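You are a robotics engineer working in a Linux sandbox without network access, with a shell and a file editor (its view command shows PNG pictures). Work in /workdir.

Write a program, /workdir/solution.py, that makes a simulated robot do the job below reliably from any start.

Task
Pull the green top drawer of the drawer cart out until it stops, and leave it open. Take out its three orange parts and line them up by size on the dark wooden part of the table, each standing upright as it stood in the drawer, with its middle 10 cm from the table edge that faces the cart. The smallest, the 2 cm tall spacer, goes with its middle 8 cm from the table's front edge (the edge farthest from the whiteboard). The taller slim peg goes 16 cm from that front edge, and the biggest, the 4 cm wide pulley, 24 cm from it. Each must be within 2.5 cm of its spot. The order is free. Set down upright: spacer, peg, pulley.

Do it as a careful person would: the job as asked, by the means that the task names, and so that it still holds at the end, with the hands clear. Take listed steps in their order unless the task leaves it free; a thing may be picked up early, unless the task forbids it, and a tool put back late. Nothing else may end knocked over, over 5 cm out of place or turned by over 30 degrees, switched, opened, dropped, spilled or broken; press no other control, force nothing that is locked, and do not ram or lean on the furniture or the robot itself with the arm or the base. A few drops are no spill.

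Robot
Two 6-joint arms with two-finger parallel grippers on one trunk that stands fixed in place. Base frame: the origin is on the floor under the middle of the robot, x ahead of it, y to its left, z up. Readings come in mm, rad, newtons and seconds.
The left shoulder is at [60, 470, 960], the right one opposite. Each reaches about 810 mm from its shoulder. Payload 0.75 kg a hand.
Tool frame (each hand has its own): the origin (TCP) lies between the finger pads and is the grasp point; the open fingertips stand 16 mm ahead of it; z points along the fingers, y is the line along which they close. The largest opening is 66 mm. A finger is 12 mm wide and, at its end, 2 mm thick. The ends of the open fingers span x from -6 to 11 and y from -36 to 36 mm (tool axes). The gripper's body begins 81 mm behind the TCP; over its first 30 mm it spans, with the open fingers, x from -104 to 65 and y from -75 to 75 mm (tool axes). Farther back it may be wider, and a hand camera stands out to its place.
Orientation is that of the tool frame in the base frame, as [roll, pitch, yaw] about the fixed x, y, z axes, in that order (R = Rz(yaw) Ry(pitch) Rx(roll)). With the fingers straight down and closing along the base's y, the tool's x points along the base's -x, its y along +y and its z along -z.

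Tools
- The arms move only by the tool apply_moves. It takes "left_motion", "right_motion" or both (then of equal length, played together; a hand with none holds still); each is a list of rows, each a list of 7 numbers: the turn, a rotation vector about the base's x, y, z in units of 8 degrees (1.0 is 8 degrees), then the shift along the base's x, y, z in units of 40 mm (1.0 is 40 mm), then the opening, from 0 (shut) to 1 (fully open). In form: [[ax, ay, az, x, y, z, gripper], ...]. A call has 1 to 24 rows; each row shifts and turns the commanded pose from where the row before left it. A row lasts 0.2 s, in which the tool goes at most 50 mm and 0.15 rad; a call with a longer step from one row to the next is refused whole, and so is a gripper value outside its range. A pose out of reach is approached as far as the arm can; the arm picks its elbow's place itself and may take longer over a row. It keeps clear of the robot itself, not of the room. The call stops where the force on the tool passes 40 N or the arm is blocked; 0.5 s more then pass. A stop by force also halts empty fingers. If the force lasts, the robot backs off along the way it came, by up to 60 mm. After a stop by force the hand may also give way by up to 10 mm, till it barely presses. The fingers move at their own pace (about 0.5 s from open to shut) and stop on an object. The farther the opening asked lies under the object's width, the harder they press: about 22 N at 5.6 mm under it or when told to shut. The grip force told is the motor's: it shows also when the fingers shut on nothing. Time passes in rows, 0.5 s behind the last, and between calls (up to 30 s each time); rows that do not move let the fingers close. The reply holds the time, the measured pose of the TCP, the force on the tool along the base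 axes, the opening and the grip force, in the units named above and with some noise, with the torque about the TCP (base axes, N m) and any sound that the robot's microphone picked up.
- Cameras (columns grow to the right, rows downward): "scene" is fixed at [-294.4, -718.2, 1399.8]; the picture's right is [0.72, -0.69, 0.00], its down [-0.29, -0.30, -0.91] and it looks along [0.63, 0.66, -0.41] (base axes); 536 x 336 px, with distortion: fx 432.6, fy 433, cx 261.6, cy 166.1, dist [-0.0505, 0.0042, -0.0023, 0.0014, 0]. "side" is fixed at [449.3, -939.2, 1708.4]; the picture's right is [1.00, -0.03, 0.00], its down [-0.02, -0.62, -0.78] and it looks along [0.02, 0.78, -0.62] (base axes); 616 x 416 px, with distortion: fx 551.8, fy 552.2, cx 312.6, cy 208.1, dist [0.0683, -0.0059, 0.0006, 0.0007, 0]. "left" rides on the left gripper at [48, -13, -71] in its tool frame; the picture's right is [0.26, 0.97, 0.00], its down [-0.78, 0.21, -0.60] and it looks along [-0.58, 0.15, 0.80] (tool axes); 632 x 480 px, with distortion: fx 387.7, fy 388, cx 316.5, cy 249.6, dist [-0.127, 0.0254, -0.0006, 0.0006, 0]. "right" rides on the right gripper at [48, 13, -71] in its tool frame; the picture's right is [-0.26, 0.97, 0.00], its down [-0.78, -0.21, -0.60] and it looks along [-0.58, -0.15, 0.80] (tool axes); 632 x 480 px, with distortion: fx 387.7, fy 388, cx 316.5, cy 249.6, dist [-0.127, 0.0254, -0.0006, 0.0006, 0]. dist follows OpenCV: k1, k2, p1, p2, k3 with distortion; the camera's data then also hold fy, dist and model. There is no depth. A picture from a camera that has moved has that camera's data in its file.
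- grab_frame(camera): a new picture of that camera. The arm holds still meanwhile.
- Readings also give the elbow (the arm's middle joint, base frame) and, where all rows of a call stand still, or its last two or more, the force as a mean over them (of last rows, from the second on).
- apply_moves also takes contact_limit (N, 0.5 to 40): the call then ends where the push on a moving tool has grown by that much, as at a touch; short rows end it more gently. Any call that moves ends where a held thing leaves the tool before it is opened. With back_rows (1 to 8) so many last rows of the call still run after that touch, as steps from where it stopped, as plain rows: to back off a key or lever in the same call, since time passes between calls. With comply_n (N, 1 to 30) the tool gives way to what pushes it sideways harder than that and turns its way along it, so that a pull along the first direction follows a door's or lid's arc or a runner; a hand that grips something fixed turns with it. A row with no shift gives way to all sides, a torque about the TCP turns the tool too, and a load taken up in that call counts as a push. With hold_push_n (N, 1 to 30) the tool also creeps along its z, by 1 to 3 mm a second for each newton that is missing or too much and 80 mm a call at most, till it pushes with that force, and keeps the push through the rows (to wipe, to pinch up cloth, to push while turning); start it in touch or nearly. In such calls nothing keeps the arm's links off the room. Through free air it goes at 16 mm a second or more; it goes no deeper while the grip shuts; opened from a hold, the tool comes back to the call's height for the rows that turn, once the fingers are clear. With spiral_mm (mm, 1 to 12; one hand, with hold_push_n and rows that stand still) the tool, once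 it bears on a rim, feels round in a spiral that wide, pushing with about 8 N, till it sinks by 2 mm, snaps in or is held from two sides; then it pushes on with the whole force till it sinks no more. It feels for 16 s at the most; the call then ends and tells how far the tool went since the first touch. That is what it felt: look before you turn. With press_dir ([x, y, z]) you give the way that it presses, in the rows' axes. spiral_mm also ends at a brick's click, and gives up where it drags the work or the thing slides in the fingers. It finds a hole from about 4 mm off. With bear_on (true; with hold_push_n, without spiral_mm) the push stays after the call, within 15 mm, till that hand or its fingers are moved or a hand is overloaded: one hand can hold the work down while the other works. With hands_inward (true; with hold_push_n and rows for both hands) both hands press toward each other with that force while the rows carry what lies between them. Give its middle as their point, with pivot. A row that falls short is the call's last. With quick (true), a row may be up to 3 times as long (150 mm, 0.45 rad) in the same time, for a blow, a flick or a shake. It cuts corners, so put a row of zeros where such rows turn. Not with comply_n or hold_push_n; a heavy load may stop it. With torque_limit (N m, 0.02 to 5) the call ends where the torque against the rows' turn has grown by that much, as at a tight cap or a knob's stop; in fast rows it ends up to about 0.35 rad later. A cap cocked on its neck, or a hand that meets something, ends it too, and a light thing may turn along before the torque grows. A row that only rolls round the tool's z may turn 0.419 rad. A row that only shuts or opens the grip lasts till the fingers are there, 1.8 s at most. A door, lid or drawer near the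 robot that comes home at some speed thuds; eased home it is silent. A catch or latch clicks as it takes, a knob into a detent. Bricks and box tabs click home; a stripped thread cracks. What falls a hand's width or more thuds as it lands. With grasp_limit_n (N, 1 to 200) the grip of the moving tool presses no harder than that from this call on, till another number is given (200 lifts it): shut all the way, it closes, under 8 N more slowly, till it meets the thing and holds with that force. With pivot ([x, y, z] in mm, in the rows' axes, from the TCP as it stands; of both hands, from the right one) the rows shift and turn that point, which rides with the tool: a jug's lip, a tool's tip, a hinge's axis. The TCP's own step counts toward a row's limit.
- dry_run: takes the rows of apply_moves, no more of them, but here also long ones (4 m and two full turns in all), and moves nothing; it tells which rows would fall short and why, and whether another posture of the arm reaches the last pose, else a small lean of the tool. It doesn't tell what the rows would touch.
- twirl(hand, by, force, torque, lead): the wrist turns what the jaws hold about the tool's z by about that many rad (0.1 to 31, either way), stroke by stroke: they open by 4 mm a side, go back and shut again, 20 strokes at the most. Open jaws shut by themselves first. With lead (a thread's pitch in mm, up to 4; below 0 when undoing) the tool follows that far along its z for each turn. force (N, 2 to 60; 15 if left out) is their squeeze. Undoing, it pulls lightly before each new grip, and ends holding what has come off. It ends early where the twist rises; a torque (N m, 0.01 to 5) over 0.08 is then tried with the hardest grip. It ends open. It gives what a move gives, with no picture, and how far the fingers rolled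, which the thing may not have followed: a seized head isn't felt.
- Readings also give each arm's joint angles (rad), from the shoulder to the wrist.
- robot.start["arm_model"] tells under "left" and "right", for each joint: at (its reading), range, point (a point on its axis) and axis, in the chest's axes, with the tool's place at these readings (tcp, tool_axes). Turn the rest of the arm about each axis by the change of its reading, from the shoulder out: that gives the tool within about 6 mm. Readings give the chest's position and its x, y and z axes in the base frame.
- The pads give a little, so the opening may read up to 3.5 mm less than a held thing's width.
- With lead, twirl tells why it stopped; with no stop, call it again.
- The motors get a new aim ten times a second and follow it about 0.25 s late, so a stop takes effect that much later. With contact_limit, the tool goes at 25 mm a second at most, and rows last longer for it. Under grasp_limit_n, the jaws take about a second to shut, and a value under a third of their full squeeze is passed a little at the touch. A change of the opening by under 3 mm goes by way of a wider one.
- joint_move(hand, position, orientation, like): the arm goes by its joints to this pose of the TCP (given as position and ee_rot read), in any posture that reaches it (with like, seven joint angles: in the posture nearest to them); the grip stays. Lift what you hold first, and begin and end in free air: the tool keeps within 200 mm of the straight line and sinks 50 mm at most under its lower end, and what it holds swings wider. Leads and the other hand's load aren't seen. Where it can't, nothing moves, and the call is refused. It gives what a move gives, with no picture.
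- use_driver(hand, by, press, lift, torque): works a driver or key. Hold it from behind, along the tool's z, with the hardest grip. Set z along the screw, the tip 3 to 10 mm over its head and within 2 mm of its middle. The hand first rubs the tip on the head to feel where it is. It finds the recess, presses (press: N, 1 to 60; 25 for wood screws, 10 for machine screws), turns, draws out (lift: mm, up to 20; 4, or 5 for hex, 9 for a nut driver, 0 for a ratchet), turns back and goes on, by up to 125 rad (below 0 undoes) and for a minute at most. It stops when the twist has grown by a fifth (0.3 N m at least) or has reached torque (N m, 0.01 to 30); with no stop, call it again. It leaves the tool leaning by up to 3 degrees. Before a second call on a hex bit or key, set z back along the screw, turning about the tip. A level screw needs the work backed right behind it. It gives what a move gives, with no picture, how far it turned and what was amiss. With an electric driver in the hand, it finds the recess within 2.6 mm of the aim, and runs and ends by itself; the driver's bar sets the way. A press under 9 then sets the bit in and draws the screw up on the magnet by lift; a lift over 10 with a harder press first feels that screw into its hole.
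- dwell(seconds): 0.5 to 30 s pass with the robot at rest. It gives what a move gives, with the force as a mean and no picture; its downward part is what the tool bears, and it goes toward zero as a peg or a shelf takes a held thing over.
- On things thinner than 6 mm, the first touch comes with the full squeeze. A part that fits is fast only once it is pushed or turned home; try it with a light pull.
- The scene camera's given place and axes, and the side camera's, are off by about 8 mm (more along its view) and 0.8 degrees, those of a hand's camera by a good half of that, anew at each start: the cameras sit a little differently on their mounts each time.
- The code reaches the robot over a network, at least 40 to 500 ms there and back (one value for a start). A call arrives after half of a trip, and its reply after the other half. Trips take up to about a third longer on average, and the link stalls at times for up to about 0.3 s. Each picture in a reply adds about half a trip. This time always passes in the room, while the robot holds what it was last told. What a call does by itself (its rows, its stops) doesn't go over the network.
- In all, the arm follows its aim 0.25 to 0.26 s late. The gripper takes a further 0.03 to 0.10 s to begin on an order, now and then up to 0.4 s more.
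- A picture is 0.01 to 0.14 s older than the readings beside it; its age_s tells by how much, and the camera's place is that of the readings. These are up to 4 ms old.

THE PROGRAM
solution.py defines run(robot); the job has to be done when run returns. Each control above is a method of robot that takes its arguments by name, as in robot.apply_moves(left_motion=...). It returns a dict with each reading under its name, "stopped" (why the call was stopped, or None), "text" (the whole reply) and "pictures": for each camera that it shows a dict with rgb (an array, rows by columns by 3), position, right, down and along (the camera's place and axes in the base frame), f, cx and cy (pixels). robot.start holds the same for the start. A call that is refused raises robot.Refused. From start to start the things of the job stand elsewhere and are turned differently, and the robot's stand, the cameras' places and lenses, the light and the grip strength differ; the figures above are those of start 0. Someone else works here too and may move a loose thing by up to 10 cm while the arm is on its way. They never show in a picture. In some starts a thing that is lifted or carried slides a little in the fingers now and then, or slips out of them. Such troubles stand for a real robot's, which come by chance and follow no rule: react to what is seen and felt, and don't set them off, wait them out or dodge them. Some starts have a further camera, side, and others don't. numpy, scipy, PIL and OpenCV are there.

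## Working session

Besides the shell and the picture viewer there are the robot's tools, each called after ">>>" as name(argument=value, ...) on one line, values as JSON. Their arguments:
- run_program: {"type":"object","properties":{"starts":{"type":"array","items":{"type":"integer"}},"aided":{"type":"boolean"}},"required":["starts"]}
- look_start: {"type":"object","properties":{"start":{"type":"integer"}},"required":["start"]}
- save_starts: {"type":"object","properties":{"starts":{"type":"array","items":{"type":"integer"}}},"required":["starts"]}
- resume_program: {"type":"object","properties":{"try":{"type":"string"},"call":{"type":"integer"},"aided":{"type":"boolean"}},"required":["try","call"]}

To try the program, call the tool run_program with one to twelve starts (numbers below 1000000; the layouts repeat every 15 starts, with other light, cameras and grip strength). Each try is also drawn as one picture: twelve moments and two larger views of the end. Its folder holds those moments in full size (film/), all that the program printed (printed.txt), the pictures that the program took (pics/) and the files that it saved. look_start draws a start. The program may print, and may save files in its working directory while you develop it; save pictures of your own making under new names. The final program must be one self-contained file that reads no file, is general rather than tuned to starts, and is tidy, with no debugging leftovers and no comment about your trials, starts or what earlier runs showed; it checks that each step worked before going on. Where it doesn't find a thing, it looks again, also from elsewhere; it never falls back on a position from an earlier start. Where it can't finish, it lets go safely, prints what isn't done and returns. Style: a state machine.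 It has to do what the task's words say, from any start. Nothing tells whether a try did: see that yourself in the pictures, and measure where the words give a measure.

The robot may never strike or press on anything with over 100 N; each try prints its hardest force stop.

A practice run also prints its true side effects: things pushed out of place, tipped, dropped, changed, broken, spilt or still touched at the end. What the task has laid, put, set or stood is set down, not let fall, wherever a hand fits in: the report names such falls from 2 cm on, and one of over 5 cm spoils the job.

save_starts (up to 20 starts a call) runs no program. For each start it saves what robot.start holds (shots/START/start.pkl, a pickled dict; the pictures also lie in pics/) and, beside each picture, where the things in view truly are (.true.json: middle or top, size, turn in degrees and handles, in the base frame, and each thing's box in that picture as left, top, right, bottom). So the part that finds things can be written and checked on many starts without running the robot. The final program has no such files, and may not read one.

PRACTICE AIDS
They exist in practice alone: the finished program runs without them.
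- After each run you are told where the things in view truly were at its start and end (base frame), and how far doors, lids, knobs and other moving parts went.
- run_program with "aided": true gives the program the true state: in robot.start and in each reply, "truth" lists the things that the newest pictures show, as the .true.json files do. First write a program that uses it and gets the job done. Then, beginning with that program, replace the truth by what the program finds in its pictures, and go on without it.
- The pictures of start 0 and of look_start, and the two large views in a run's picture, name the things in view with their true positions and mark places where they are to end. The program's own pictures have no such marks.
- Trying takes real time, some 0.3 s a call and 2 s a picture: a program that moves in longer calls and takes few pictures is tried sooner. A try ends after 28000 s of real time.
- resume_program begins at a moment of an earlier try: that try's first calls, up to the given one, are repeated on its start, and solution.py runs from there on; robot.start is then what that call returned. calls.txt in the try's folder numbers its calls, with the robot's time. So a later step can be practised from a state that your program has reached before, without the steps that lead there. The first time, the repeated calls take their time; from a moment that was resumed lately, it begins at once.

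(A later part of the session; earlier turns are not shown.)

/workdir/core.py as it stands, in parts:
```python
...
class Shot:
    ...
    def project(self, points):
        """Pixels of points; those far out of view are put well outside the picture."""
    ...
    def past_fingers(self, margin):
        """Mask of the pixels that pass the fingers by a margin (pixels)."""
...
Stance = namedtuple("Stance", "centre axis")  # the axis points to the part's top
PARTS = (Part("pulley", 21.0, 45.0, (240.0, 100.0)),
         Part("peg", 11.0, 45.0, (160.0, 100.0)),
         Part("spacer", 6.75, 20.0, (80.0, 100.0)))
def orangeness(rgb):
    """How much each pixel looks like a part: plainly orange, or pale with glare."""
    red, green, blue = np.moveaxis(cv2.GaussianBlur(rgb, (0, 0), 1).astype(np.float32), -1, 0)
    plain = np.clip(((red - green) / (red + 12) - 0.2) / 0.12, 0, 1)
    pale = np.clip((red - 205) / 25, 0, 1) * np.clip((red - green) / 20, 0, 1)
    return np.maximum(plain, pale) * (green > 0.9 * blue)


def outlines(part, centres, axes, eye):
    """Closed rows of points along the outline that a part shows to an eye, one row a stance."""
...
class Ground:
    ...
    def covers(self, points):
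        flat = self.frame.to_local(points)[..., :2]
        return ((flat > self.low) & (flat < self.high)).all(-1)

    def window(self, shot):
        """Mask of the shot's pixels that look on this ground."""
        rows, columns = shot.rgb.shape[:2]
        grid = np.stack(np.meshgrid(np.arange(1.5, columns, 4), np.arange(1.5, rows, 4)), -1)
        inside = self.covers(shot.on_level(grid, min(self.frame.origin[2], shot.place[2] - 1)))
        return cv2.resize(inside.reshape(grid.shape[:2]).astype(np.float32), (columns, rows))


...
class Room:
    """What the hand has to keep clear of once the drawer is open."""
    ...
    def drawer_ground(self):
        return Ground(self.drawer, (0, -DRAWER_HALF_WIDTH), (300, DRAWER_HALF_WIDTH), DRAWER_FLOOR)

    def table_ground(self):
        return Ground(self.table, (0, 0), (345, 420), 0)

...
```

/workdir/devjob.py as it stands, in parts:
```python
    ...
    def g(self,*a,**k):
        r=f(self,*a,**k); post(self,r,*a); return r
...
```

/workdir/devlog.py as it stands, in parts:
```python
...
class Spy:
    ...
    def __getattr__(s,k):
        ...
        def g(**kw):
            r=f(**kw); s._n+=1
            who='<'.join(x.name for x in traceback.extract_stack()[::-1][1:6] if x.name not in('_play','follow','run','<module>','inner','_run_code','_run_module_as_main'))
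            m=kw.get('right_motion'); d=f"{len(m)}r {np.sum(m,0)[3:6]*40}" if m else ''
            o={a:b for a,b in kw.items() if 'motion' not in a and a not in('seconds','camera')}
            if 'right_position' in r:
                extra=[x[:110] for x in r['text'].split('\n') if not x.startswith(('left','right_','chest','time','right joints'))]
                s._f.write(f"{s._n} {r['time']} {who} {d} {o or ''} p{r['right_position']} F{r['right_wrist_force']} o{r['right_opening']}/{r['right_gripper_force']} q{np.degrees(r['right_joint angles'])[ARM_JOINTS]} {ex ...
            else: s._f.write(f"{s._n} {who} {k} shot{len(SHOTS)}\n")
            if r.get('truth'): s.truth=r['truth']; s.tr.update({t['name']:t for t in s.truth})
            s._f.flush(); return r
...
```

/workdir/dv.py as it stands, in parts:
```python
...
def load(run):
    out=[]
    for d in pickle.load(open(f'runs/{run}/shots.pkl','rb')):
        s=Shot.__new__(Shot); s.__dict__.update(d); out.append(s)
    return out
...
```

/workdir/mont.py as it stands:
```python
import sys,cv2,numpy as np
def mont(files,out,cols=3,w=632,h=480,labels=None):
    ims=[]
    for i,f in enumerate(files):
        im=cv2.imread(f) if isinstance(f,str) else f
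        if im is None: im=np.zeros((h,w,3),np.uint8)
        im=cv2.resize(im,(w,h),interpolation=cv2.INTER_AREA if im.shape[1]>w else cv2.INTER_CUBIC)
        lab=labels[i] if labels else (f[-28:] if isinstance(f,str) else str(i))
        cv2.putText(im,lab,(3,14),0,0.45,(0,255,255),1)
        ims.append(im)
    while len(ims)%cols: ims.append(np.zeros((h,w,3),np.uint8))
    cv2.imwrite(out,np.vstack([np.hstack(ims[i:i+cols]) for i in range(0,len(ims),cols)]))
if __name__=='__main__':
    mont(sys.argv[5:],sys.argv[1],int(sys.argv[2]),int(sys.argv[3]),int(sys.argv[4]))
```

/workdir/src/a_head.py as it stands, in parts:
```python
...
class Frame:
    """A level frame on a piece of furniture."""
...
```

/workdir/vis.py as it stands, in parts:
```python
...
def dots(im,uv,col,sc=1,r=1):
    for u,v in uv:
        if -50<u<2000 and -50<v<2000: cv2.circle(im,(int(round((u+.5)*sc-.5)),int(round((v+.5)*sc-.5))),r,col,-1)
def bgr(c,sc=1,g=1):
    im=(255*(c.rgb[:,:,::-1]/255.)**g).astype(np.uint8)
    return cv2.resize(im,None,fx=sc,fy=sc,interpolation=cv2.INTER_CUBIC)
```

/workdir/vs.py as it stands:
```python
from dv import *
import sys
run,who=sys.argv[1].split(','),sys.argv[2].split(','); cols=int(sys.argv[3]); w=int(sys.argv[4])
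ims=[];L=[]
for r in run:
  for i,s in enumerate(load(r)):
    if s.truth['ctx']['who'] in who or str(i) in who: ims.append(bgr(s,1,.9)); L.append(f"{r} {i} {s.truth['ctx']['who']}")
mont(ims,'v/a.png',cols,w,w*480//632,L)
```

```bash
cd /workdir; cp final.py final_v1.py; cat > an.py <<'E'
import sys,re,glob
import numpy as np
def vec(s): return np.array([float(x) for x in re.findall(r'-?\d+\.?\d*',s)])
for d in sorted(sum((glob.glob(f'runs/{a}_start*') for a in sys.argv[1:]),[]),key=lambda d:int(d.split('start')[1])):
    L=open(d+'/spy.txt').read().split('\n'); o=[]; last={}; rel=None
    for l in L:
        if l.startswith('# TRUE'):
            n=l.split()[2]; v=vec(l)
            if n in last and last[n][2]==v[2] and np.linalg.norm(last[n][:2]-v[:2])>3 and np.linalg.norm(last[n][:2]-v[:2]-[234,0])>3: o.append(f'MOVED {n} {(v-last[n])[:2]} shot{v[-1]:.0f}')
            last[n]=v
        if l.startswith('# inhand'):
            v=vec(l); n=l.split()[2]; o.append(f"| {n[:3]} d({v[3]-v[0]:.0f},{v[5]-v[2]:.0f}) t{v[7]:.0f}/{last[n][3] if n in last else -1:.0f} r{v[-1]}")
        if l.startswith('# release') and 'NONE' not in l: rel=vec(l)[-1]
        if l.startswith('# grip') and rel: o.append(f'z{vec(l)[-1]-rel:+.0f}'); rel=None
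        if re.match(r'[A-Z_]+:',l): o.append('!'+l[:34])
        if "['" in l and 'pull' not in l and not l.startswith('#'): o.append('<'+' '.join(l.split()[:3])[:40]+l[l.index("['"):][:100]+'>')
    print(d[5:],*o)
E
python3 an.py 009; grep -B3 -A3 "40 N\|passed" runs/009_start5/spy.txt | cut -c1-220 | head; grep -A14 "^SET_DOWN: the peg" runs/009_start2/spy.txt | grep -c .; grep "settle\|^[A-Z]" runs/009_start2/spy.txt | sed -n '14,30p'
```

```text
009_start1 | pul d(4,-4) t-22/0 r0.74 z-2 | peg d(-5,3) t2/1 r0.72 z-1 | spa d(0,4) t2/0 r0.84 z+2
009_start2 | pul d(2,-2) t-6/0 r0.76 z+0 | peg d(-1,2) t-0/1 r0.68 z-5 !SET_DOWN: the peg is not where it  !CHOOSE: no part that is left can b | spa d(-1,2) t8/1 r0.71 z-2 !SET_DOWN: the spacer is not where 
009_start3 | pul d(0,0) t-1/1 r0.76 z-0 | peg d(-2,-0) t3/0 r0.62 z-4 !SET_DOWN: the peg is not where it  | spa d(-1,4) t6/0 r0.91 z+1
009_start4 | pul d(0,-0) t-1/0 r0.97 z-2 | peg d(-2,0) t14/0 r0.79 z-2 MOVED spacer [-121.  154.] shot32 | spa d(-2,4) t30/0 r0.85 z+0
009_start5 <75 118.0 grip<g<_look_from<search_drawer['stops so far: 1, the hardest at 40 N']> <76 121.6 go<_travel<_look_from['stops so far: 1, the hardest at 40 N']> <77 125.2 go<_travel<_look_from['stops so far: 1, the hardest at 40 N']> <78 126.2 rest<look<look2<g<g['stops so far: 1, the hardest at 40 N']> <80 130.9 go<_travel<_look_from['stops so far: 1, the hardest at 40 N']> <81 132.0 rest<look<look2<g<g['stops so far: 1, the hardest at 40 N']> <83 136.7 go<_travel<_look_from['stops so far: 1, the hardest at 40 N']> <84 137.7 rest<look<look2<g<g['stops so far: 1, the hardest at 40 N']> <86 143.1 go<_travel<take['stops so far: 1, the hardest at 40 N']> <87 144.1 grip<g<take<g['stops so far: 1, the hardest at 40 N']> <88 145.4 go<take<g['stops so far: 1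, the hardest at 40 N']> <89 146.5 rest<look<look2<g<g['stops so far: 1, the hardest at 40 N']> <91 148.0 go<take<g['stops so far: 1, the hardest at 40 N']> <92 149.4 go<take<g['stops so far: 1, the hardest at 40 N']> <93 150.2 go<take<g['stops so far: 1, the hardest at 40 N']> <94 151.3 grip<g<take<g['stops so far: 1, the hardest at 40 N']> <95 153.3 go<take<g['stops so far: 1, the hardest at 40 N']> <96 155.9 go<_travel<carry['stops so far: 1, the hardest at 40 N']> <97 157.9 go<carry<g['stops so far: 1, the hardest at 40 N']> <98 159.0 rest<look<look2<g<g['stops so far: 1, the hardest at 40 N']> | pul d(-2,14) t16/0 r0.75 <100 160.8 go<set_down<g['stops so far: 1, the hardest at 40 N']> <101 162.4 touch_down<set_down<g['stops so far: 1, the hardest at 40 N']> <102 163.4 touch_down<set_down<g['stops so far: 1, the hardest at 40 N']> <103 164.3 touch_down<set_down<g['stops so far: 1, the hardest at 40 N']> <104 165.3 touch_down<set_down<g['stops so far: 1, the hardest at 40 N']> <105 166.3 touch_down<set_down<g['stops so far: 1, the hardest at 40 N']> <106 167.4 grip<g<set_down<g['stops so far: 1, the hardest at 40 N']> z-0 <107 169.0 go<set_down<g['stops so far: 1, the hardest at 40 N']> <108 169.9 go<set_down<g['stops so far: 1, the hardest at 40 N']> <109 171.0 rest<look<look2<g<g['stops so far: 1, the hardest at 40 N']> <111 172.5 go<set_down<g['stops so far: 1, the hardest at 40 N']> <112 173.5 grip<g<_look_from<search_drawe['stops so far: 1, the hardest at 40 N']> <113 178.1 go<_travel<_look_from['stops so far: 1, the hardest at 40 N']> <114 179.1 rest<look<look2<g<g['stops so far: 1, the hardest at 40 N']> <116 184.1 go<_travel<_look_from['stops so far: 1, the hardest at 40 N']> <117 185.2 rest<look<look2<g<g['stops so far: 1, the hardest at 40 N']> <119 189.8 go<_travel<_look_from['stops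 so far: 1, the hardest at 40 N']> <120 190.9 rest<look<look2<g<g['stops so far: 1, the hardest at 40 N']> <122 197.9 go<_travel<take['stops so far: 1, the hardest at 40 N']> <123 201.5 go<_travel<take['stops so far: 1, the hardest at 40 N']> <124 202.7 grip<g<take<g['stops so far: 1, the hardest at 40 N']> <125 204.0 go<take<g['stops so far: 1, the hardest at 40 N']> <126 204.8 go<take<g['stops so far: 1, the hardest at 40 N']> <127 205.9 rest<look<look2<g<g['stops so far: 1, the hardest at 40 N']> <129 207.4 go<take<g['stops so far: 1, the hardest at 40 N']> <130 208.2 go<take<g['stops so far: 1, the hardest at 40 N']> <131 209.5 go<take<g['stops so far: 1, the hardest at 40 N']> <132 210.3 go<take<g['stops so far: 1, the hardest at 40 N']> <133 211.0 go<take<g['stops so far: 1, the hardest at 40 N']> <134 211.8 go<take<g['stops so far: 1, the hardest at 40 N']> <135 213.0 grip<g<take<g['stops so far: 1, the hardest at 40 N']> <136 214.9 go<take<g['stops so far: 1, the hardest at 40 N']> <137 219.6 go<_travel<carry['stops so far: 1, the hardest at 40 N']> <138 221.5 go<carry<g['stops so far: 1, the hardest at 40 N']> <139 222.6 rest<look<look2<g<g['stops so far: 1, the hardest at 40 N']> | peg d(-1,1) t0/1 r0.74 <141 224.6 go<set_down<g['stops so far: 1, the hardest at 40 N']> <142 226.1 touch_down<set_down<g['stops so far: 1, the hardest at 40 N']> <143 227.1 touch_down<set_down<g['stops so far: 1, the hardest at 40 N']> <144 228.1 touch_down<set_down<g['stops so far: 1, the hardest at 40 N']> <145 229.0 touch_down<set_down<g['stops so far: 1, the hardest at 40 N']> <146 230.0 touch_down<set_down<g['stops so far: 1, the hardest at 40 N']> <147 230.8 touch_down<set_down<g['stops so far: 1, the hardest at 40 N']> <148 231.7 grip<g<set_down<g['stops so far: 1, the hardest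 at 40 N']> z-2 <149 233.5 go<set_down<g['stops so far: 1, the hardest at 40 N']> <150 234.2 go<set_down<g['stops so far: 1, the hardest at 40 N']> <151 235.3 rest<look<look2<g<g['stops so far: 1, the hardest at 40 N']> <153 236.9 go<set_down<g['stops so far: 1, the hardest at 40 N']> <154 238.1 grip<g<_look_from<search_drawe['stops so far: 1, the hardest at 40 N']> <155 242.7 go<_travel<_look_from['stops so far: 1, the hardest at 40 N']> <156 243.7 rest<look<look2<g<g['stops so far: 1, the hardest at 40 N']> <158 248.4 go<_travel<_look_from['stops so far: 1, the hardest at 40 N']> <159 249.5 rest<look<look2<g<g['stops so far: 1, the hardest at 40 N']> <161 254.2 go<_travel<_look_from['stops so far: 1, the hardest at 40 N']> <162 255.2 rest<look<look2<g<g['stops so far: 1, the hardest at 40 N']> <164 261.0 go<_travel<take['stops so far: 1, the hardest at 40 N']> <165 262.2 grip<g<take<g['stops so far: 1, the hardest at 40 N']> <166 263.6 go<take<g['stops so far: 1, the hardest at 40 N']> <167 264.6 rest<look<look2<g<g['stops so far: 1, the hardest at 40 N']> <169 266.1 go<take<g['stops so far: 1, the hardest at 40 N']> <170 267.5 go<take<g['stops so far: 1, the hardest at 40 N']> <171 268.7 grip<g<take<g['stops so far: 1, the hardest at 40 N']> <172 270.6 go<take<g['stops so far: 1, the hardest at 40 N']> <173 274.3 go<_travel<carry['stops so far: 1, the hardest at 40 N']> <174 277.9 go<_travel<carry['stops so far: 1, the hardest at 40 N']> <175 279.9 go<carry<g['stops so far: 1, the hardest at 40 N']> <176 280.9 rest<look<look2<g<g['stops so far: 1, the hardest at 40 N']> | spa d(-0,2) t11/0 r0.77 <178 282.8 go<set_down<g['stops so far: 1, the hardest at 40 N']> <179 284.4 touch_down<set_down<g['stops so far: 1, the hardest at 40 N']> <180 285.4 touch_down<set_down<g['stops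 so far: 1, the hardest at 40 N']> <181 286.3 touch_down<set_down<g['stops so far: 1, the hardest at 40 N']> <182 287.3 touch_down<set_down<g['stops so far: 1, the hardest at 40 N']> <183 288.0 touch_down<set_down<g['stops so far: 1, the hardest at 40 N']> <184 289.2 grip<g<set_down<g['stops so far: 1, the hardest at 40 N']> z-2 <185 291.0 go<set_down<g['stops so far: 1, the hardest at 40 N']> <186 291.9 go<set_down<g['stops so far: 1, the hardest at 40 N']> <187 293.0 rest<look<look2<g<g['stops so far: 1, the hardest at 40 N']> <189 294.7 go<set_down<g['stops so far: 1, the hardest at 40 N']> <190 295.9 grip<g<_look_from<search_table['stops so far: 1, the hardest at 40 N']> <191 300.6 go<_travel<_look_from['stops so far: 1, the hardest at 40 N']> <192 301.6 rest<look<look2<g<g['stops so far: 1, the hardest at 40 N']> <194 304.5 go<_travel<_look_from['stops so far: 1, the hardest at 40 N']> <195 305.6 rest<look<look2<g<g['stops so far: 1, the hardest at 40 N']> <196 306.6 rest<look<look2<g<g['stops so far: 1, the hardest at 40 N']> <198 309.3 go<_travel<_look_from['stops so far: 1, the hardest at 40 N']> <199 310.3 rest<look<look2<g<g['stops so far: 1, the hardest at 40 N']> <201 316.6 go<_travel<finish['stops so far: 1, the hardest at 40 N']>
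009_start6 | pul d(-2,11) t14/1 r0.76 z-4 | peg d(-3,-1) t18/1 r0.76 z-4 | spa d(3,1) t-27/1 r0.79 z-1
009_start7 | pul d(-2,12) t16/0 r0.76 z-2 | peg d(4,-4) t-22/0 r0.75 z-2 !SET_DOWN: the peg is not where it  MOVED spacer [-111.  210.] shot35 | spa d(0,1) t-2/1 r0.81 z+1
009_start9 | pul d(-0,2) t1/1 r0.92 z+2 | peg d(-9,7) t12/1 r0.8 z-1 | spa d(2,8) t-32/0 r0.82 z+2
009_start10 <1 3.7 go<park<g['head pan, tilt: [-0.016, 0.895]']> <2 5.6 go<calibrate<g['head pan, tilt: [-0.016, 0.895]']> <3 6.8 rest<look<look2<g<g['head pan, tilt: [-0.016, 0.895]']> <5 9.2 go<calibrate<g['head pan, tilt: [-0.016, 0.895]']> <6 10.4 rest<look<look2<g<g['head pan, tilt: [-0.016, 0.895]']> <7 11.7 rest<look<look2<g<g['head pan, tilt: [-0.016, 0.895]']> <9 14.2 go<calibrate<g['head pan, tilt: [-0.016, 0.895]']> <10 15.4 rest<look<look2<g<g['head pan, tilt: [-0.016, 0.895]']> <12 18.2 go<calibrate<g['head pan, tilt: [-0.016, 0.895]']> <13 19.4 rest<look<look2<g<g['head pan, tilt: [-0.016, 0.895]']> <14 20.6 rest<look<look2<g<g['head pan, tilt: [-0.016, 0.895]']> <16 23.4 go<calibrate<g['head pan, tilt: [-0.016, 0.895]']> <17 24.6 rest<look<look2<g<g['head pan, tilt: [-0.016, 0.895]']> <19 27.7 go<calibrate<g['head pan, tilt: [-0.016, 0.895]']> <20 28.9 rest<look<look2<g<g['head pan, tilt: [-0.016, 0.895]']> <22 31.5 go<calibrate<g['head pan, tilt: [-0.016, 0.895]']> <23 32.7 rest<look<look2<g<g['head pan, tilt: [-0.016, 0.895]']> <24 33.9 rest<look<look2<g<g['head pan, tilt: [-0.016, 0.895]']> <26 37.8 go<calibrate<g['head pan, tilt: [-0.016, 0.895]']> <27 39.0 rest<look<look2<g<g['head pan, tilt: [-0.016, 0.895]']> <29 43.7 go<calibrate<g['head pan, tilt: [-0.016, 0.895]']> <30 44.9 rest<look<look2<g<g['head pan, tilt: [-0.016, 0.895]']> <32 47.8 go<calibrate<g['head pan, tilt: [-0.016, 0.895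]']> <33 49.0 rest<look<look2<g<g['head pan, tilt: [-0.016, 0.895]']> <35 52.3 go<calibrate<g['head pan, tilt: [-0.016, 0.895]']> <36 53.5 rest<look<look2<g<g['head pan, tilt: [-0.016, 0.895]']> <38 57.2 go<calibrate<g['head pan, tilt: [-0.016, 0.895]']> <39 58.4 rest<look<look2<g<g['head pan, tilt: [-0.016, 0.895]']> <40 59.6 rest<look<look2<g<g['head pan, tilt: [-0.016, 0.895]']> <42 62.9 go<calibrate<g['head pan, tilt: [-0.016, 0.895]']> <43 64.1 rest<look<look2<g<g['head pan, tilt: [-0.016, 0.895]']> <45 68.1 go<calibrate<g['head pan, tilt: [-0.016, 0.895]']> <46 69.3 rest<look<look2<g<g['head pan, tilt: [-0.016, 0.895]']> <48 73.6 go<calibrate<g['head pan, tilt: [-0.016, 0.895]']> <49 74.8 rest<look<look2<g<g['head pan, tilt: [-0.016, 0.895]']> <51 91.1 go<grip_handle<g['head pan, tilt: [-0.016, 0.895]']> <52 92.0 go<grip_handle<g['head pan, tilt: [-0.016, 0.895]']> <53 93.2 rest<look<look2<g<g['head pan, tilt: [-0.016, 0.895]']> <55 95.4 grip<g<grip_handle<g['head pan, tilt: [-0.016, 0.895]']> <56 96.9 go<grip_handle<g['head pan, tilt: [-0.016, 0.895]']> <57 97.8 go<grip_handle<g['head pan, tilt: [-0.016, 0.895]']> <58 99.7 go<grip_handle<g['head pan, tilt: [-0.016, 0.895]']> <59 101.5 grip<g<grip_handle<g['head pan, tilt: [-0.016, 0.895]']> <70 122.5 grip<g<_look_from<search_drawer['head pan, tilt: [-0.016, 0.895]']> <71 126.2 go<_travel<_look_from['head pan, tilt: [-0.016, 0.895]']> <72 130.0 go<_travel<_look_from['head pan, tilt: [-0.016, 0.895]']> <73 131.2 rest<look<look2<g<g['head pan, tilt: [-0.016, 0.895]']> <75 136.3 go<_travel<_look_from['head pan, tilt: [-0.016, 0.895]']> <76 137.5 rest<look<look2<g<g['head pan, tilt: [-0.016, 0.895]']> <78 142.6 go<_travel<_look_from['head pan, tilt: [-0.016, 0.895]']> <79 143.8 rest<look<look2<g<g['head pan, tilt: [-0.016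, 0.895]']> <81 152.5 go<_travel<take['head pan, tilt: [-0.016, 0.895]']> <82 153.8 grip<g<take<g['head pan, tilt: [-0.016, 0.895]']> <83 155.3 go<take<g['head pan, tilt: [-0.016, 0.895]']> <84 156.2 go<take<g['head pan, tilt: [-0.016, 0.895]']> <85 157.4 rest<look<look2<g<g['head pan, tilt: [-0.016, 0.895]']> <87 159.3 go<take<g['head pan, tilt: [-0.016, 0.895]']> <88 160.2 go<take<g['head pan, tilt: [-0.016, 0.895]']> <89 161.1 go<take<g['head pan, tilt: [-0.016, 0.895]']> <90 162.1 go<take<g['head pan, tilt: [-0.016, 0.895]']> <91 163.0 go<take<g['head pan, tilt: [-0.016, 0.895]']> <92 163.9 go<take<g['head pan, tilt: [-0.016, 0.895]']> <93 165.5 go<take<g['head pan, tilt: [-0.016, 0.895]']> <94 166.6 go<take<g['head pan, tilt: [-0.016, 0.895]']> <95 167.5 go<take<g['head pan, tilt: [-0.016, 0.895]']> <96 168.4 go<take<g['head pan, tilt: [-0.016, 0.895]']> <97 169.3 go<take<g['head pan, tilt: [-0.016, 0.895]']> <98 171.1 grip<g<take<g['head pan, tilt: [-0.016, 0.895]']> <99 173.3 go<take<g['head pan, tilt: [-0.016, 0.895]']> <100 178.1 go<_travel<carry['head pan, tilt: [-0.016, 0.895]']> <101 180.2 go<carry<g['head pan, tilt: [-0.016, 0.895]']> <102 181.4 rest<look<look2<g<g['head pan, tilt: [-0.016, 0.895]']> <103 182.6 rest<look<look2<g<g['head pan, tilt: [-0.016, 0.895]']> | pul d(-1,2) t2/0 r1.01 <105 185.2 go<set_down<g['head pan, tilt: [-0.016, 0.895]']> <106 186.9 touch_down<set_down<g['head pan, tilt: [-0.016, 0.895]']> <107 188.0 touch_down<set_down<g['head pan, tilt: [-0.016, 0.895]']> <108 189.1 touch_down<set_down<g['head pan, tilt: [-0.016, 0.895]']> <109 190.2 touch_down<set_down<g['head pan, tilt: [-0.016, 0.895]']> <110 191.1 touch_down<set_down<g['head pan, tilt: [-0.016, 0.895]']> <111 192.8 grip<g<set_down<g['head pan, tilt: [-0.016, 0.895]']> z+1 <112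 194.8 go<set_down<g['head pan, tilt: [-0.016, 0.895]']> <113 195.9 go<set_down<g['head pan, tilt: [-0.016, 0.895]']> <114 197.1 rest<look<look2<g<g['head pan, tilt: [-0.016, 0.895]']> <116 199.2 go<set_down<g['head pan, tilt: [-0.016, 0.895]']> <117 200.6 grip<g<_look_from<search_drawe['head pan, tilt: [-0.016, 0.895]']> <118 205.3 go<_travel<_look_from['head pan, tilt: [-0.016, 0.895]']> <119 206.5 rest<look<look2<g<g['head pan, tilt: [-0.016, 0.895]']> <121 211.6 go<_travel<_look_from['head pan, tilt: [-0.016, 0.895]']> <122 212.8 rest<look<look2<g<g['head pan, tilt: [-0.016, 0.895]']> <124 217.8 go<_travel<_look_from['head pan, tilt: [-0.016, 0.895]']> <125 219.0 rest<look<look2<g<g['head pan, tilt: [-0.016, 0.895]']> <127 227.9 go<_travel<take['head pan, tilt: [-0.016, 0.895]']> <128 232.6 go<_travel<take['head pan, tilt: [-0.016, 0.895]']> <129 233.9 grip<g<take<g['head pan, tilt: [-0.016, 0.895]']> <130 235.4 go<take<g['head pan, tilt: [-0.016, 0.895]']> <131 236.3 go<take<g['head pan, tilt: [-0.016, 0.895]']> <132 237.6 rest<look<look2<g<g['head pan, tilt: [-0.016, 0.895]']> <134 239.6 go<take<g['head pan, tilt: [-0.016, 0.895]']> <135 241.3 go<take<g['head pan, tilt: [-0.016, 0.895]']> <136 242.4 go<take<g['head pan, tilt: [-0.016, 0.895]']> <137 243.3 go<take<g['head pan, tilt: [-0.016, 0.895]']> <138 244.6 grip<g<take<g['head pan, tilt: [-0.016, 0.895]']> <139 246.7 go<take<g['head pan, tilt: [-0.016, 0.895]']> <140 250.5 go<_travel<carry['head pan, tilt: [-0.016, 0.895]']> <141 254.0 go<_travel<carry['head pan, tilt: [-0.016, 0.895]']> <142 255.9 go<carry<g['head pan, tilt: [-0.016, 0.895]']> <143 257.1 rest<look<look2<g<g['head pan, tilt: [-0.016, 0.895]']> | peg d(0,5) t8/0 r0.75 <145 259.4 go<set_down<g['head pan, tilt: [-0.016, 0.895]']> <146 261.1 touch_down<set_down<g['head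 pan, tilt: [-0.016, 0.895]']> <147 262.2 touch_down<set_down<g['head pan, tilt: [-0.016, 0.895]']> <148 263.3 touch_down<set_down<g['head pan, tilt: [-0.016, 0.895]']> <149 264.2 touch_down<set_down<g['head pan, tilt: [-0.016, 0.895]']> <150 266.4 grip<g<set_down<g['head pan, tilt: [-0.016, 0.895]']> z+4 <151 268.1 go<set_down<g['head pan, tilt: [-0.016, 0.895]']> <152 269.2 go<set_down<g['head pan, tilt: [-0.016, 0.895]']> <153 270.4 rest<look<look2<g<g['head pan, tilt: [-0.016, 0.895]']> !SET_DOWN: the peg is not where it  <155 272.1 grip<g<recover<g['head pan, tilt: [-0.016, 0.895]']> <156 274.4 go<recover<g['head pan, tilt: [-0.016, 0.895]']> <157 275.5 grip<g<_look_from<search_drawe['head pan, tilt: [-0.016, 0.895]']> <158 280.3 go<_travel<_look_from['head pan, tilt: [-0.016, 0.895]']> <159 281.4 rest<look<look2<g<g['head pan, tilt: [-0.016, 0.895]']> <160 282.6 rest<look<look2<g<g['head pan, tilt: [-0.016, 0.895]']> <162 287.7 go<_travel<_look_from['head pan, tilt: [-0.016, 0.895]']> <163 288.9 rest<look<look2<g<g['head pan, tilt: [-0.016, 0.895]']> <165 293.9 go<_travel<_look_from['head pan, tilt: [-0.016, 0.895]']> <166 295.2 rest<look<look2<g<g['head pan, tilt: [-0.016, 0.895]']> <168 297.8 grip<g<_look_from<search_table['head pan, tilt: [-0.016, 0.895]']> <169 300.5 go<_travel<_look_from['head pan, tilt: [-0.016, 0.895]']> <170 301.7 rest<look<look2<g<g['head pan, tilt: [-0.016, 0.895]']> <172 304.7 go<_travel<_look_from['head pan, tilt: [-0.016, 0.895]']> <173 305.9 rest<look<look2<g<g['head pan, tilt: [-0.016, 0.895]']> <174 307.1 rest<look<look2<g<g['head pan, tilt: [-0.016, 0.895]']> <176 310.1 go<_travel<_look_from['head pan, tilt: [-0.016, 0.895]']> <177 311.3 rest<look<look2<g<g['head pan, tilt: [-0.016, 0.895]']> <179 319.6 go<_travel<take['head pan, tilt: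 [-0.016, 0.895]']> <180 320.9 grip<g<take<g['head pan, tilt: [-0.016, 0.895]']> <181 322.6 go<take<g['head pan, tilt: [-0.016, 0.895]']> <182 323.8 rest<look<look2<g<g['head pan, tilt: [-0.016, 0.895]']> <184 325.8 go<take<g['head pan, tilt: [-0.016, 0.895]']> <185 326.7 go<take<g['head pan, tilt: [-0.016, 0.895]']> <186 328.2 go<take<g['head pan, tilt: [-0.016, 0.895]']> <187 329.1 go<take<g['head pan, tilt: [-0.016, 0.895]']> <188 330.0 go<take<g['head pan, tilt: [-0.016, 0.895]']> <189 330.9 go<take<g['head pan, tilt: [-0.016, 0.895]']> <190 331.8 go<take<g['head pan, tilt: [-0.016, 0.895]']> <191 333.1 grip<g<take<g['head pan, tilt: [-0.016, 0.895]']> <192 335.2 go<take<g['head pan, tilt: [-0.016, 0.895]']> <193 340.1 go<_travel<carry['head pan, tilt: [-0.016, 0.895]']> <194 342.2 go<carry<g['head pan, tilt: [-0.016, 0.895]']> <195 343.4 rest<look<look2<g<g['head pan, tilt: [-0.016, 0.895]']> | spa d(-0,-0) t-6/0 r0.9 <197 345.6 go<set_down<g['head pan, tilt: [-0.016, 0.895]']> <198 347.3 touch_down<set_down<g['head pan, tilt: [-0.016, 0.895]']> <199 348.4 touch_down<set_down<g['head pan, tilt: [-0.016, 0.895]']> <200 349.5 touch_down<set_down<g['head pan, tilt: [-0.016, 0.895]']> <201 350.8 touch_down<set_down<g['head pan, tilt: [-0.016, 0.895]']> <202 351.9 touch_down<set_down<g['head pan, tilt: [-0.016, 0.895]']> <203 352.9 touch_down<set_down<g['head pan, tilt: [-0.016, 0.895]']> <204 355.0 grip<g<set_down<g['head pan, tilt: [-0.016, 0.895]']> z-1 <205 356.9 go<set_down<g['head pan, tilt: [-0.016, 0.895]']> <206 358.0 go<set_down<g['head pan, tilt: [-0.016, 0.895]']> <207 359.2 rest<look<look2<g<g['head pan, tilt: [-0.016, 0.895]']> <209 361.1 go<set_down<g['head pan, tilt: [-0.016, 0.895]']> <210 362.4 grip<g<_look_from<search_table['head pan, tilt: [-0.016, 0.895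]']> <211 365.2 go<_travel<_look_from['head pan, tilt: [-0.016, 0.895]']> <212 366.4 rest<look<look2<g<g['head pan, tilt: [-0.016, 0.895]']> <214 369.4 go<_travel<_look_from['head pan, tilt: [-0.016, 0.895]']> <215 370.6 rest<look<look2<g<g['head pan, tilt: [-0.016, 0.895]']> <217 373.9 go<_travel<_look_from['head pan, tilt: [-0.016, 0.895]']> <218 375.1 rest<look<look2<g<g['head pan, tilt: [-0.016, 0.895]']> <219 376.3 rest<look<look2<g<g['head pan, tilt: [-0.016, 0.895]']> <221 382.6 go<_travel<finish['head pan, tilt: [-0.016, 0.895]']>
009_start12 | pul d(0,2) t0/1 r0.9 z-2 | spa d(0,0) t-2/2 r0.8 z+4 MOVED peg [-101.  387.] shot32 | peg d(5,-8) t-15/1 r0.74 z-1 !SET_DOWN: the peg is not where it 
67 104.5 pull<g 11r [-50.8   0.3  -0.5] {'contact_limit': 8} p[536.9, -244.5, 849.1] F[20.3, 13.0, -5.6] o27.9/22.3 q[ 30.4  28.4  96.6 -26.3  32.  -37.9] 
68 107.2 pull<g 11r [-51.    0.2  -0.1] {'contact_limit': 8} p[483.4, -244.2, 848.7] F[18.3, 15.0, -10.4] o27.6/22.3 q[ 34.2  21.7 108.2 -31.8  29.1 -28.6] 
69 110.0 pull<g 11r [-51.1   0.    0. ] {'contact_limit': 8} p[431.7, -243.8, 847.9] F[16.7, 16.0, -13.6] o27.6/22.1 q[ 38.9  15.9 118.3 -38.7  27.4 -17.3] 
70 112.2 pull<g 11r [-51.1  -1.7   0.4] {'contact_limit': 8} p[403.8, -243.7, 847.6] F[0.5, -4.0, 0.0] o27.6/21.9 q[ 41.8  12.7 123.5 -42.2  26.6 -11.1] ['stops so far: 1, the hardest at 40 N', 'stopped in row 8 (right h
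71 113.3 pull<g 11r [-51.2  -1.6   5.5] {'contact_limit': 8} p[403.9, -243.7, 847.5] F[-2.0, -3.3, -0.1] o27.6/22.2 q[ 41.7  12.7 123.6 -42.3  26.5 -10.9] ['stops so far: 1, the hardest at 40 N', 'stopped in row 2 (right
72 114.5 pull<g 11r [-51.2  -1.6   5.6] {'contact_limit': 12} p[403.9, -243.7, 847.5] F[-2.2, -4.3, 0.2] o27.6/21.9 q[ 41.7  12.7 123.6 -42.4  26.4 -10.8] ['stops so far: 1, the hardest at 40 N', 'stopped in row 3 (right
73 115.6 grip<g<pull<g 2r [0. 0. 0.]  p[403.8, -243.7, 847.4] F[-0.1, 0.9, -1.5] o45.6/0.1 q[ 41.7  12.7 123.6 -42.2  26.4 -10.9] ['stops so far: 1, the hardest at 40 N']
# grip (46,) tcp [ 403.5 -247.8  848.8]
74 116.8 go<pull<g 3r [-32.3  -0.6  67.1]  p[371.4, -243.8, 908.9] F[10.0, 9.3, -5.2] o45.6/0.0 q[ 45.9   1.1 124.5 -33.3  37.4 -18.4] ['stops so far: 1, the hardest at 40 N']
# -> SEARCH_DRAWER tcp [ 369.6 -247.5  910. ]
15
# settle peg [ 498.9 -308.9  809.1] [0.0, 0.0, 1.0] 0.87
# settle peg [424.5  22.2 807.2] [-0.0, -0.0, 1.0] 0.68
# settle peg [435.4  32.2 761.2] [0.0, 0.0, 1.0] 0.55
SET_DOWN: the peg is not where it should be
# settle spacer [ 495.6 -173.9  798. ] [0.0, 0.0, 1.0] 1.18
# settle spacer [ 494.7 -172.3  794.4] [0.3, -0.95, 0.0] 0.88
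# settle pulley [518.7  33.8 763.9] [0.0, 0.0, 1.0] 0.79
# settle pulley [522.7  40.2 755. ] [-0.52, -0.85, 0.0] 0.57
# settle peg [436.8  31.9 762.7] [0.0, 0.0, 1.0] 0.77
# settle peg [437.2  45.4 745.8] [-0.03, -1.0, 0.0] 0.51
# settle spacer [607.9 145.7 754.9] [0.98, -0.2, 0.0] 0.82
CHOOSE: no part that is left can be found and taken
# settle spacer [ 495.4 -174.2  798.9] [0.0, 0.0, 1.0] 1.19
# settle spacer [ 494.8 -172.2  795.3] [0.3, -0.95, 0.0] 0.87
# settle spacer [ 495.4 -174.6  798.9] [0.0, 0.0, 1.0] 1.04
# settle spacer [348.9  27.7 799.1] [0.11, 0.07, 0.99] 0.71
# settle spacer [361.1  34.7 750.6] [0.0, 0.0, 1.0] 0.69
```

```bash
cd /workdir && sed -i "s/('left','right_','chest','time','right joints')/('left','right_','chest','time','right joints','head','stops so far')/" devlog.py && sed -i "s/print(d\[5:\],\*o)/print((d[5:]+' '+' '.join(x for x in o if 'head pan' not in x and 'stops so' not in x))[:900])/" an.py
cat > t10.py <<'E'
from dv import *
ims=[]
for n in (2,3,7,10,12,5):
    S=[s for s in load(f'009_start{n}') if s.truth['ctx']['who']=='search_table'][-3]
    ims+=[bgr(S),cv2.cvtColor((orangeness(S.rgb)*255).astype(np.uint8),cv2.COLOR_GRAY2BGR)]
mont(ims,'v/a.png',4,400,304)
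E
python3 t10.py
```

```text
(no output)
```

View /workdir/v/a.png

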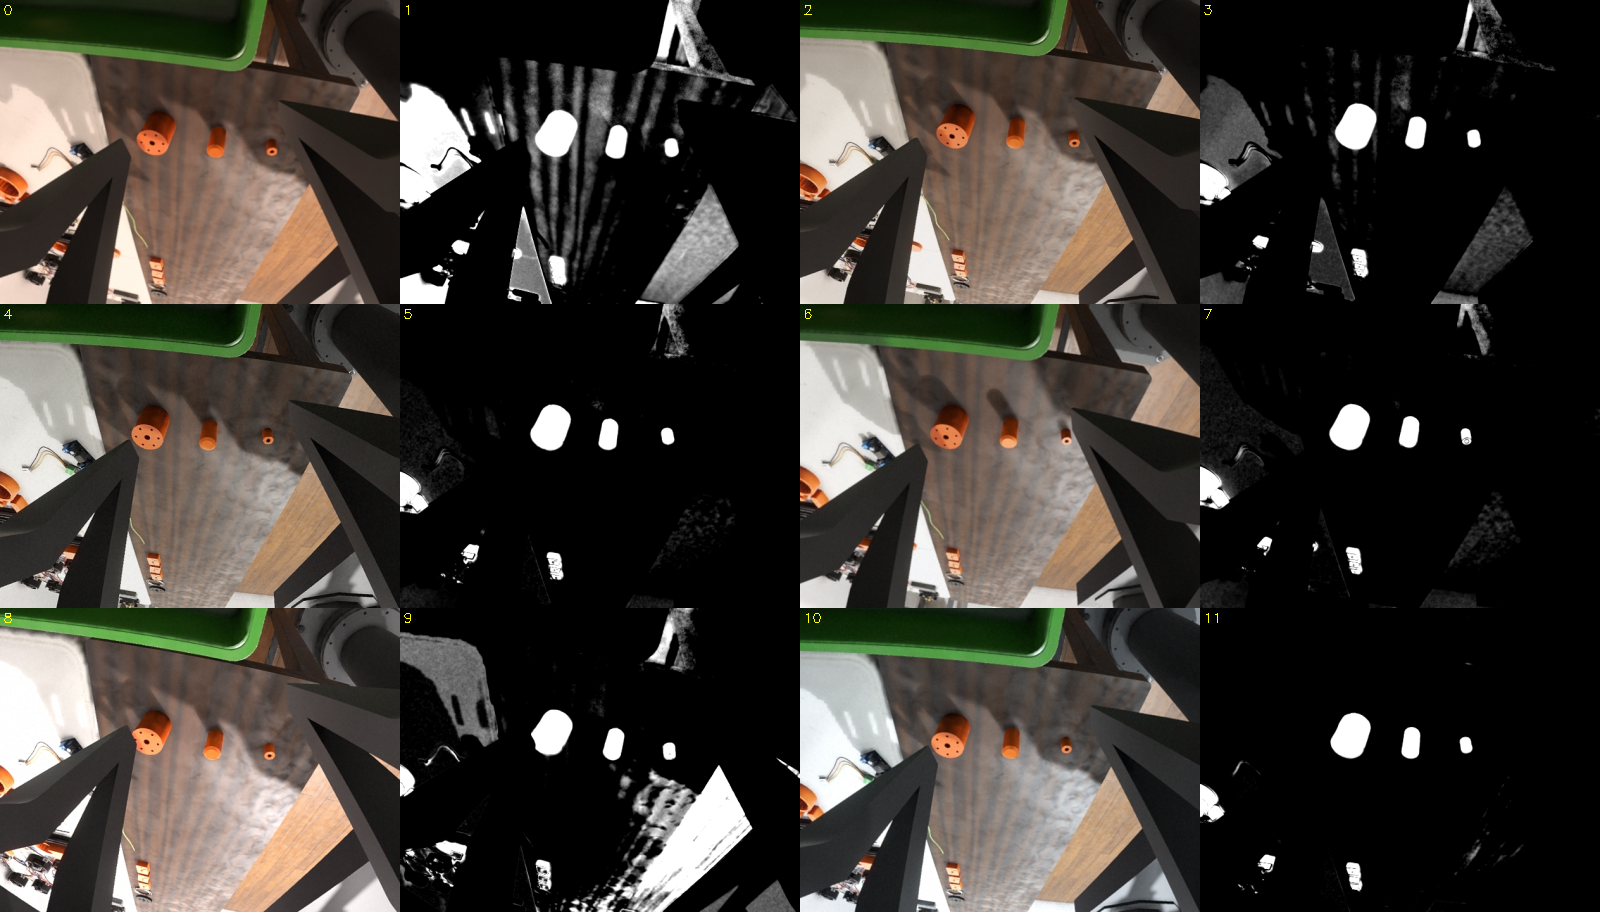

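```bash
cd /workdir && cat >> dv.py <<'E'
PN={p.name:p for p in PARTS}; TN={'pulley':'printed pulley','peg':'solid printed peg','spacer':'long printed spacer'}
def runs(*a): return sorted(sum(([d[5:] for d in glob.glob(f'runs/{x}_start*')] for x in a),[]),key=lambda d:int(d.split('start')[1]))
def room(s):
    c=s.truth['ctx']; R=Room(Frame(*c['D']),Frame(*c['T'])); R.stances={PN[k]:Stance(*v) for k,v in c['stances'].items()}; return R
def draw(im,s,p,st,col=(0,255,0),sc=1): dots(im,s.project(outlines(p,st.centre[None],st.axis[None],s.place))[0],col,sc,r=1)
def who(s): return s.truth['ctx']['who']
E
cat > t10.py <<'E'
from dv import *
np.set_printoptions(precision=2)
H={}
for r in runs('008','009'):
    S=load(r); fin=room(S[-1]).stances; A={}
    for s in [s for s in S if who(s)=='take']+S[-3:]+S[16:19]:
        if who(s) not in('take','search_table','search_drawer'): continue
        R=room(S[19] if who(s)=='search_drawer' else s); g=R.table_ground() if who(s)=='search_table' else R.drawer_ground()
        m=np.zeros(s.rgb.shape[:2],np.uint8)
        for p,st in R.stances.items():
            if g.covers(st.centre):
                px=s.project(outlines(p,st.centre[None],st.axis[None],s.place))
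                if px.min()>-500: cv2.fillPoly(m,px.round().astype(np.int32),1)
        ok=(s.past_fingers(8)>0)&(g.window(s)>.9); im=cv2.GaussianBlur(s.rgb,(0,0),1).astype(float)
        k='t' if who(s)=='search_table' else 'd'
        if k=='t' and len(R.stances)<3: continue
        A.setdefault(k+'i',[]).append(im[ok&(cv2.erode(m,np.ones((7,7)))>0)]); A.setdefault(k+'o',[]).append(im[ok&(cv2.dilate(m,np.ones((15,15)))==0)&(cv2.dilate(m,np.ones((61,61)))>0)])
    o=r
    for k,v in sorted(A.items()):
        v=np.concatenate(v); a=(v[:,0]-v[:,1])/(v[:,0]+12); b=(v[:,0]-v[:,2])/(v[:,0]+12); q=[3,15,50] if k[1]=='i' else [90,99]
        o+=f" {k} {(100*np.percentile(a,q)).astype(int)}"+(f"{(100*np.percentile(b,q)).astype(int)}" if k[0]=='t' else '')
    print(o)
E
python3 t10.py; python3 vs.py 009_start1,009_start2,009_start7,009_start9 carry,set_down 6 316
```

```text
008_start0 di [ 7 24 40] do [-3  7]
009_start1 di [ 7 20 36] do [-23   0] ti [29 38 49][43 60 74] to [20 24][28 34]
009_start2 di [14 24 40] do [-15  -3]
009_start3 di [14 25 45] do [-11   0] ti [31 39 51][50 62 76] to [24 27][37 42]
009_start4 di [17 29 41] do [-22   2] ti [16 32 48][33 56 75] to [19 23][31 37]
009_start5 di [11 21 39] do [-23 -10] ti [29 37 48][53 60 74] to [15 19][24 30]
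009_start6 di [13 25 41] do [-25 -16] ti [30 39 50][50 62 75] to [16 20][23 30]
009_start7 di [16 28 39] do [-8  6] ti [31 39 50][50 62 75] to [20 23][32 37]
008_start8 di [ 5 17 35] do [-7 16] ti [19 38 51][36 62 77] to [18 21][31 35]
009_start9 di [10 27 41] do [-16   4] ti [33 42 51][59 64 78] to [17 20][29 32]
009_start10 di [12 29 37] do [-22  -9] ti [18 32 48][34 55 75] to [20 24][32 38]
009_start12 di [ 8 27 38] do [-22  -2]
```

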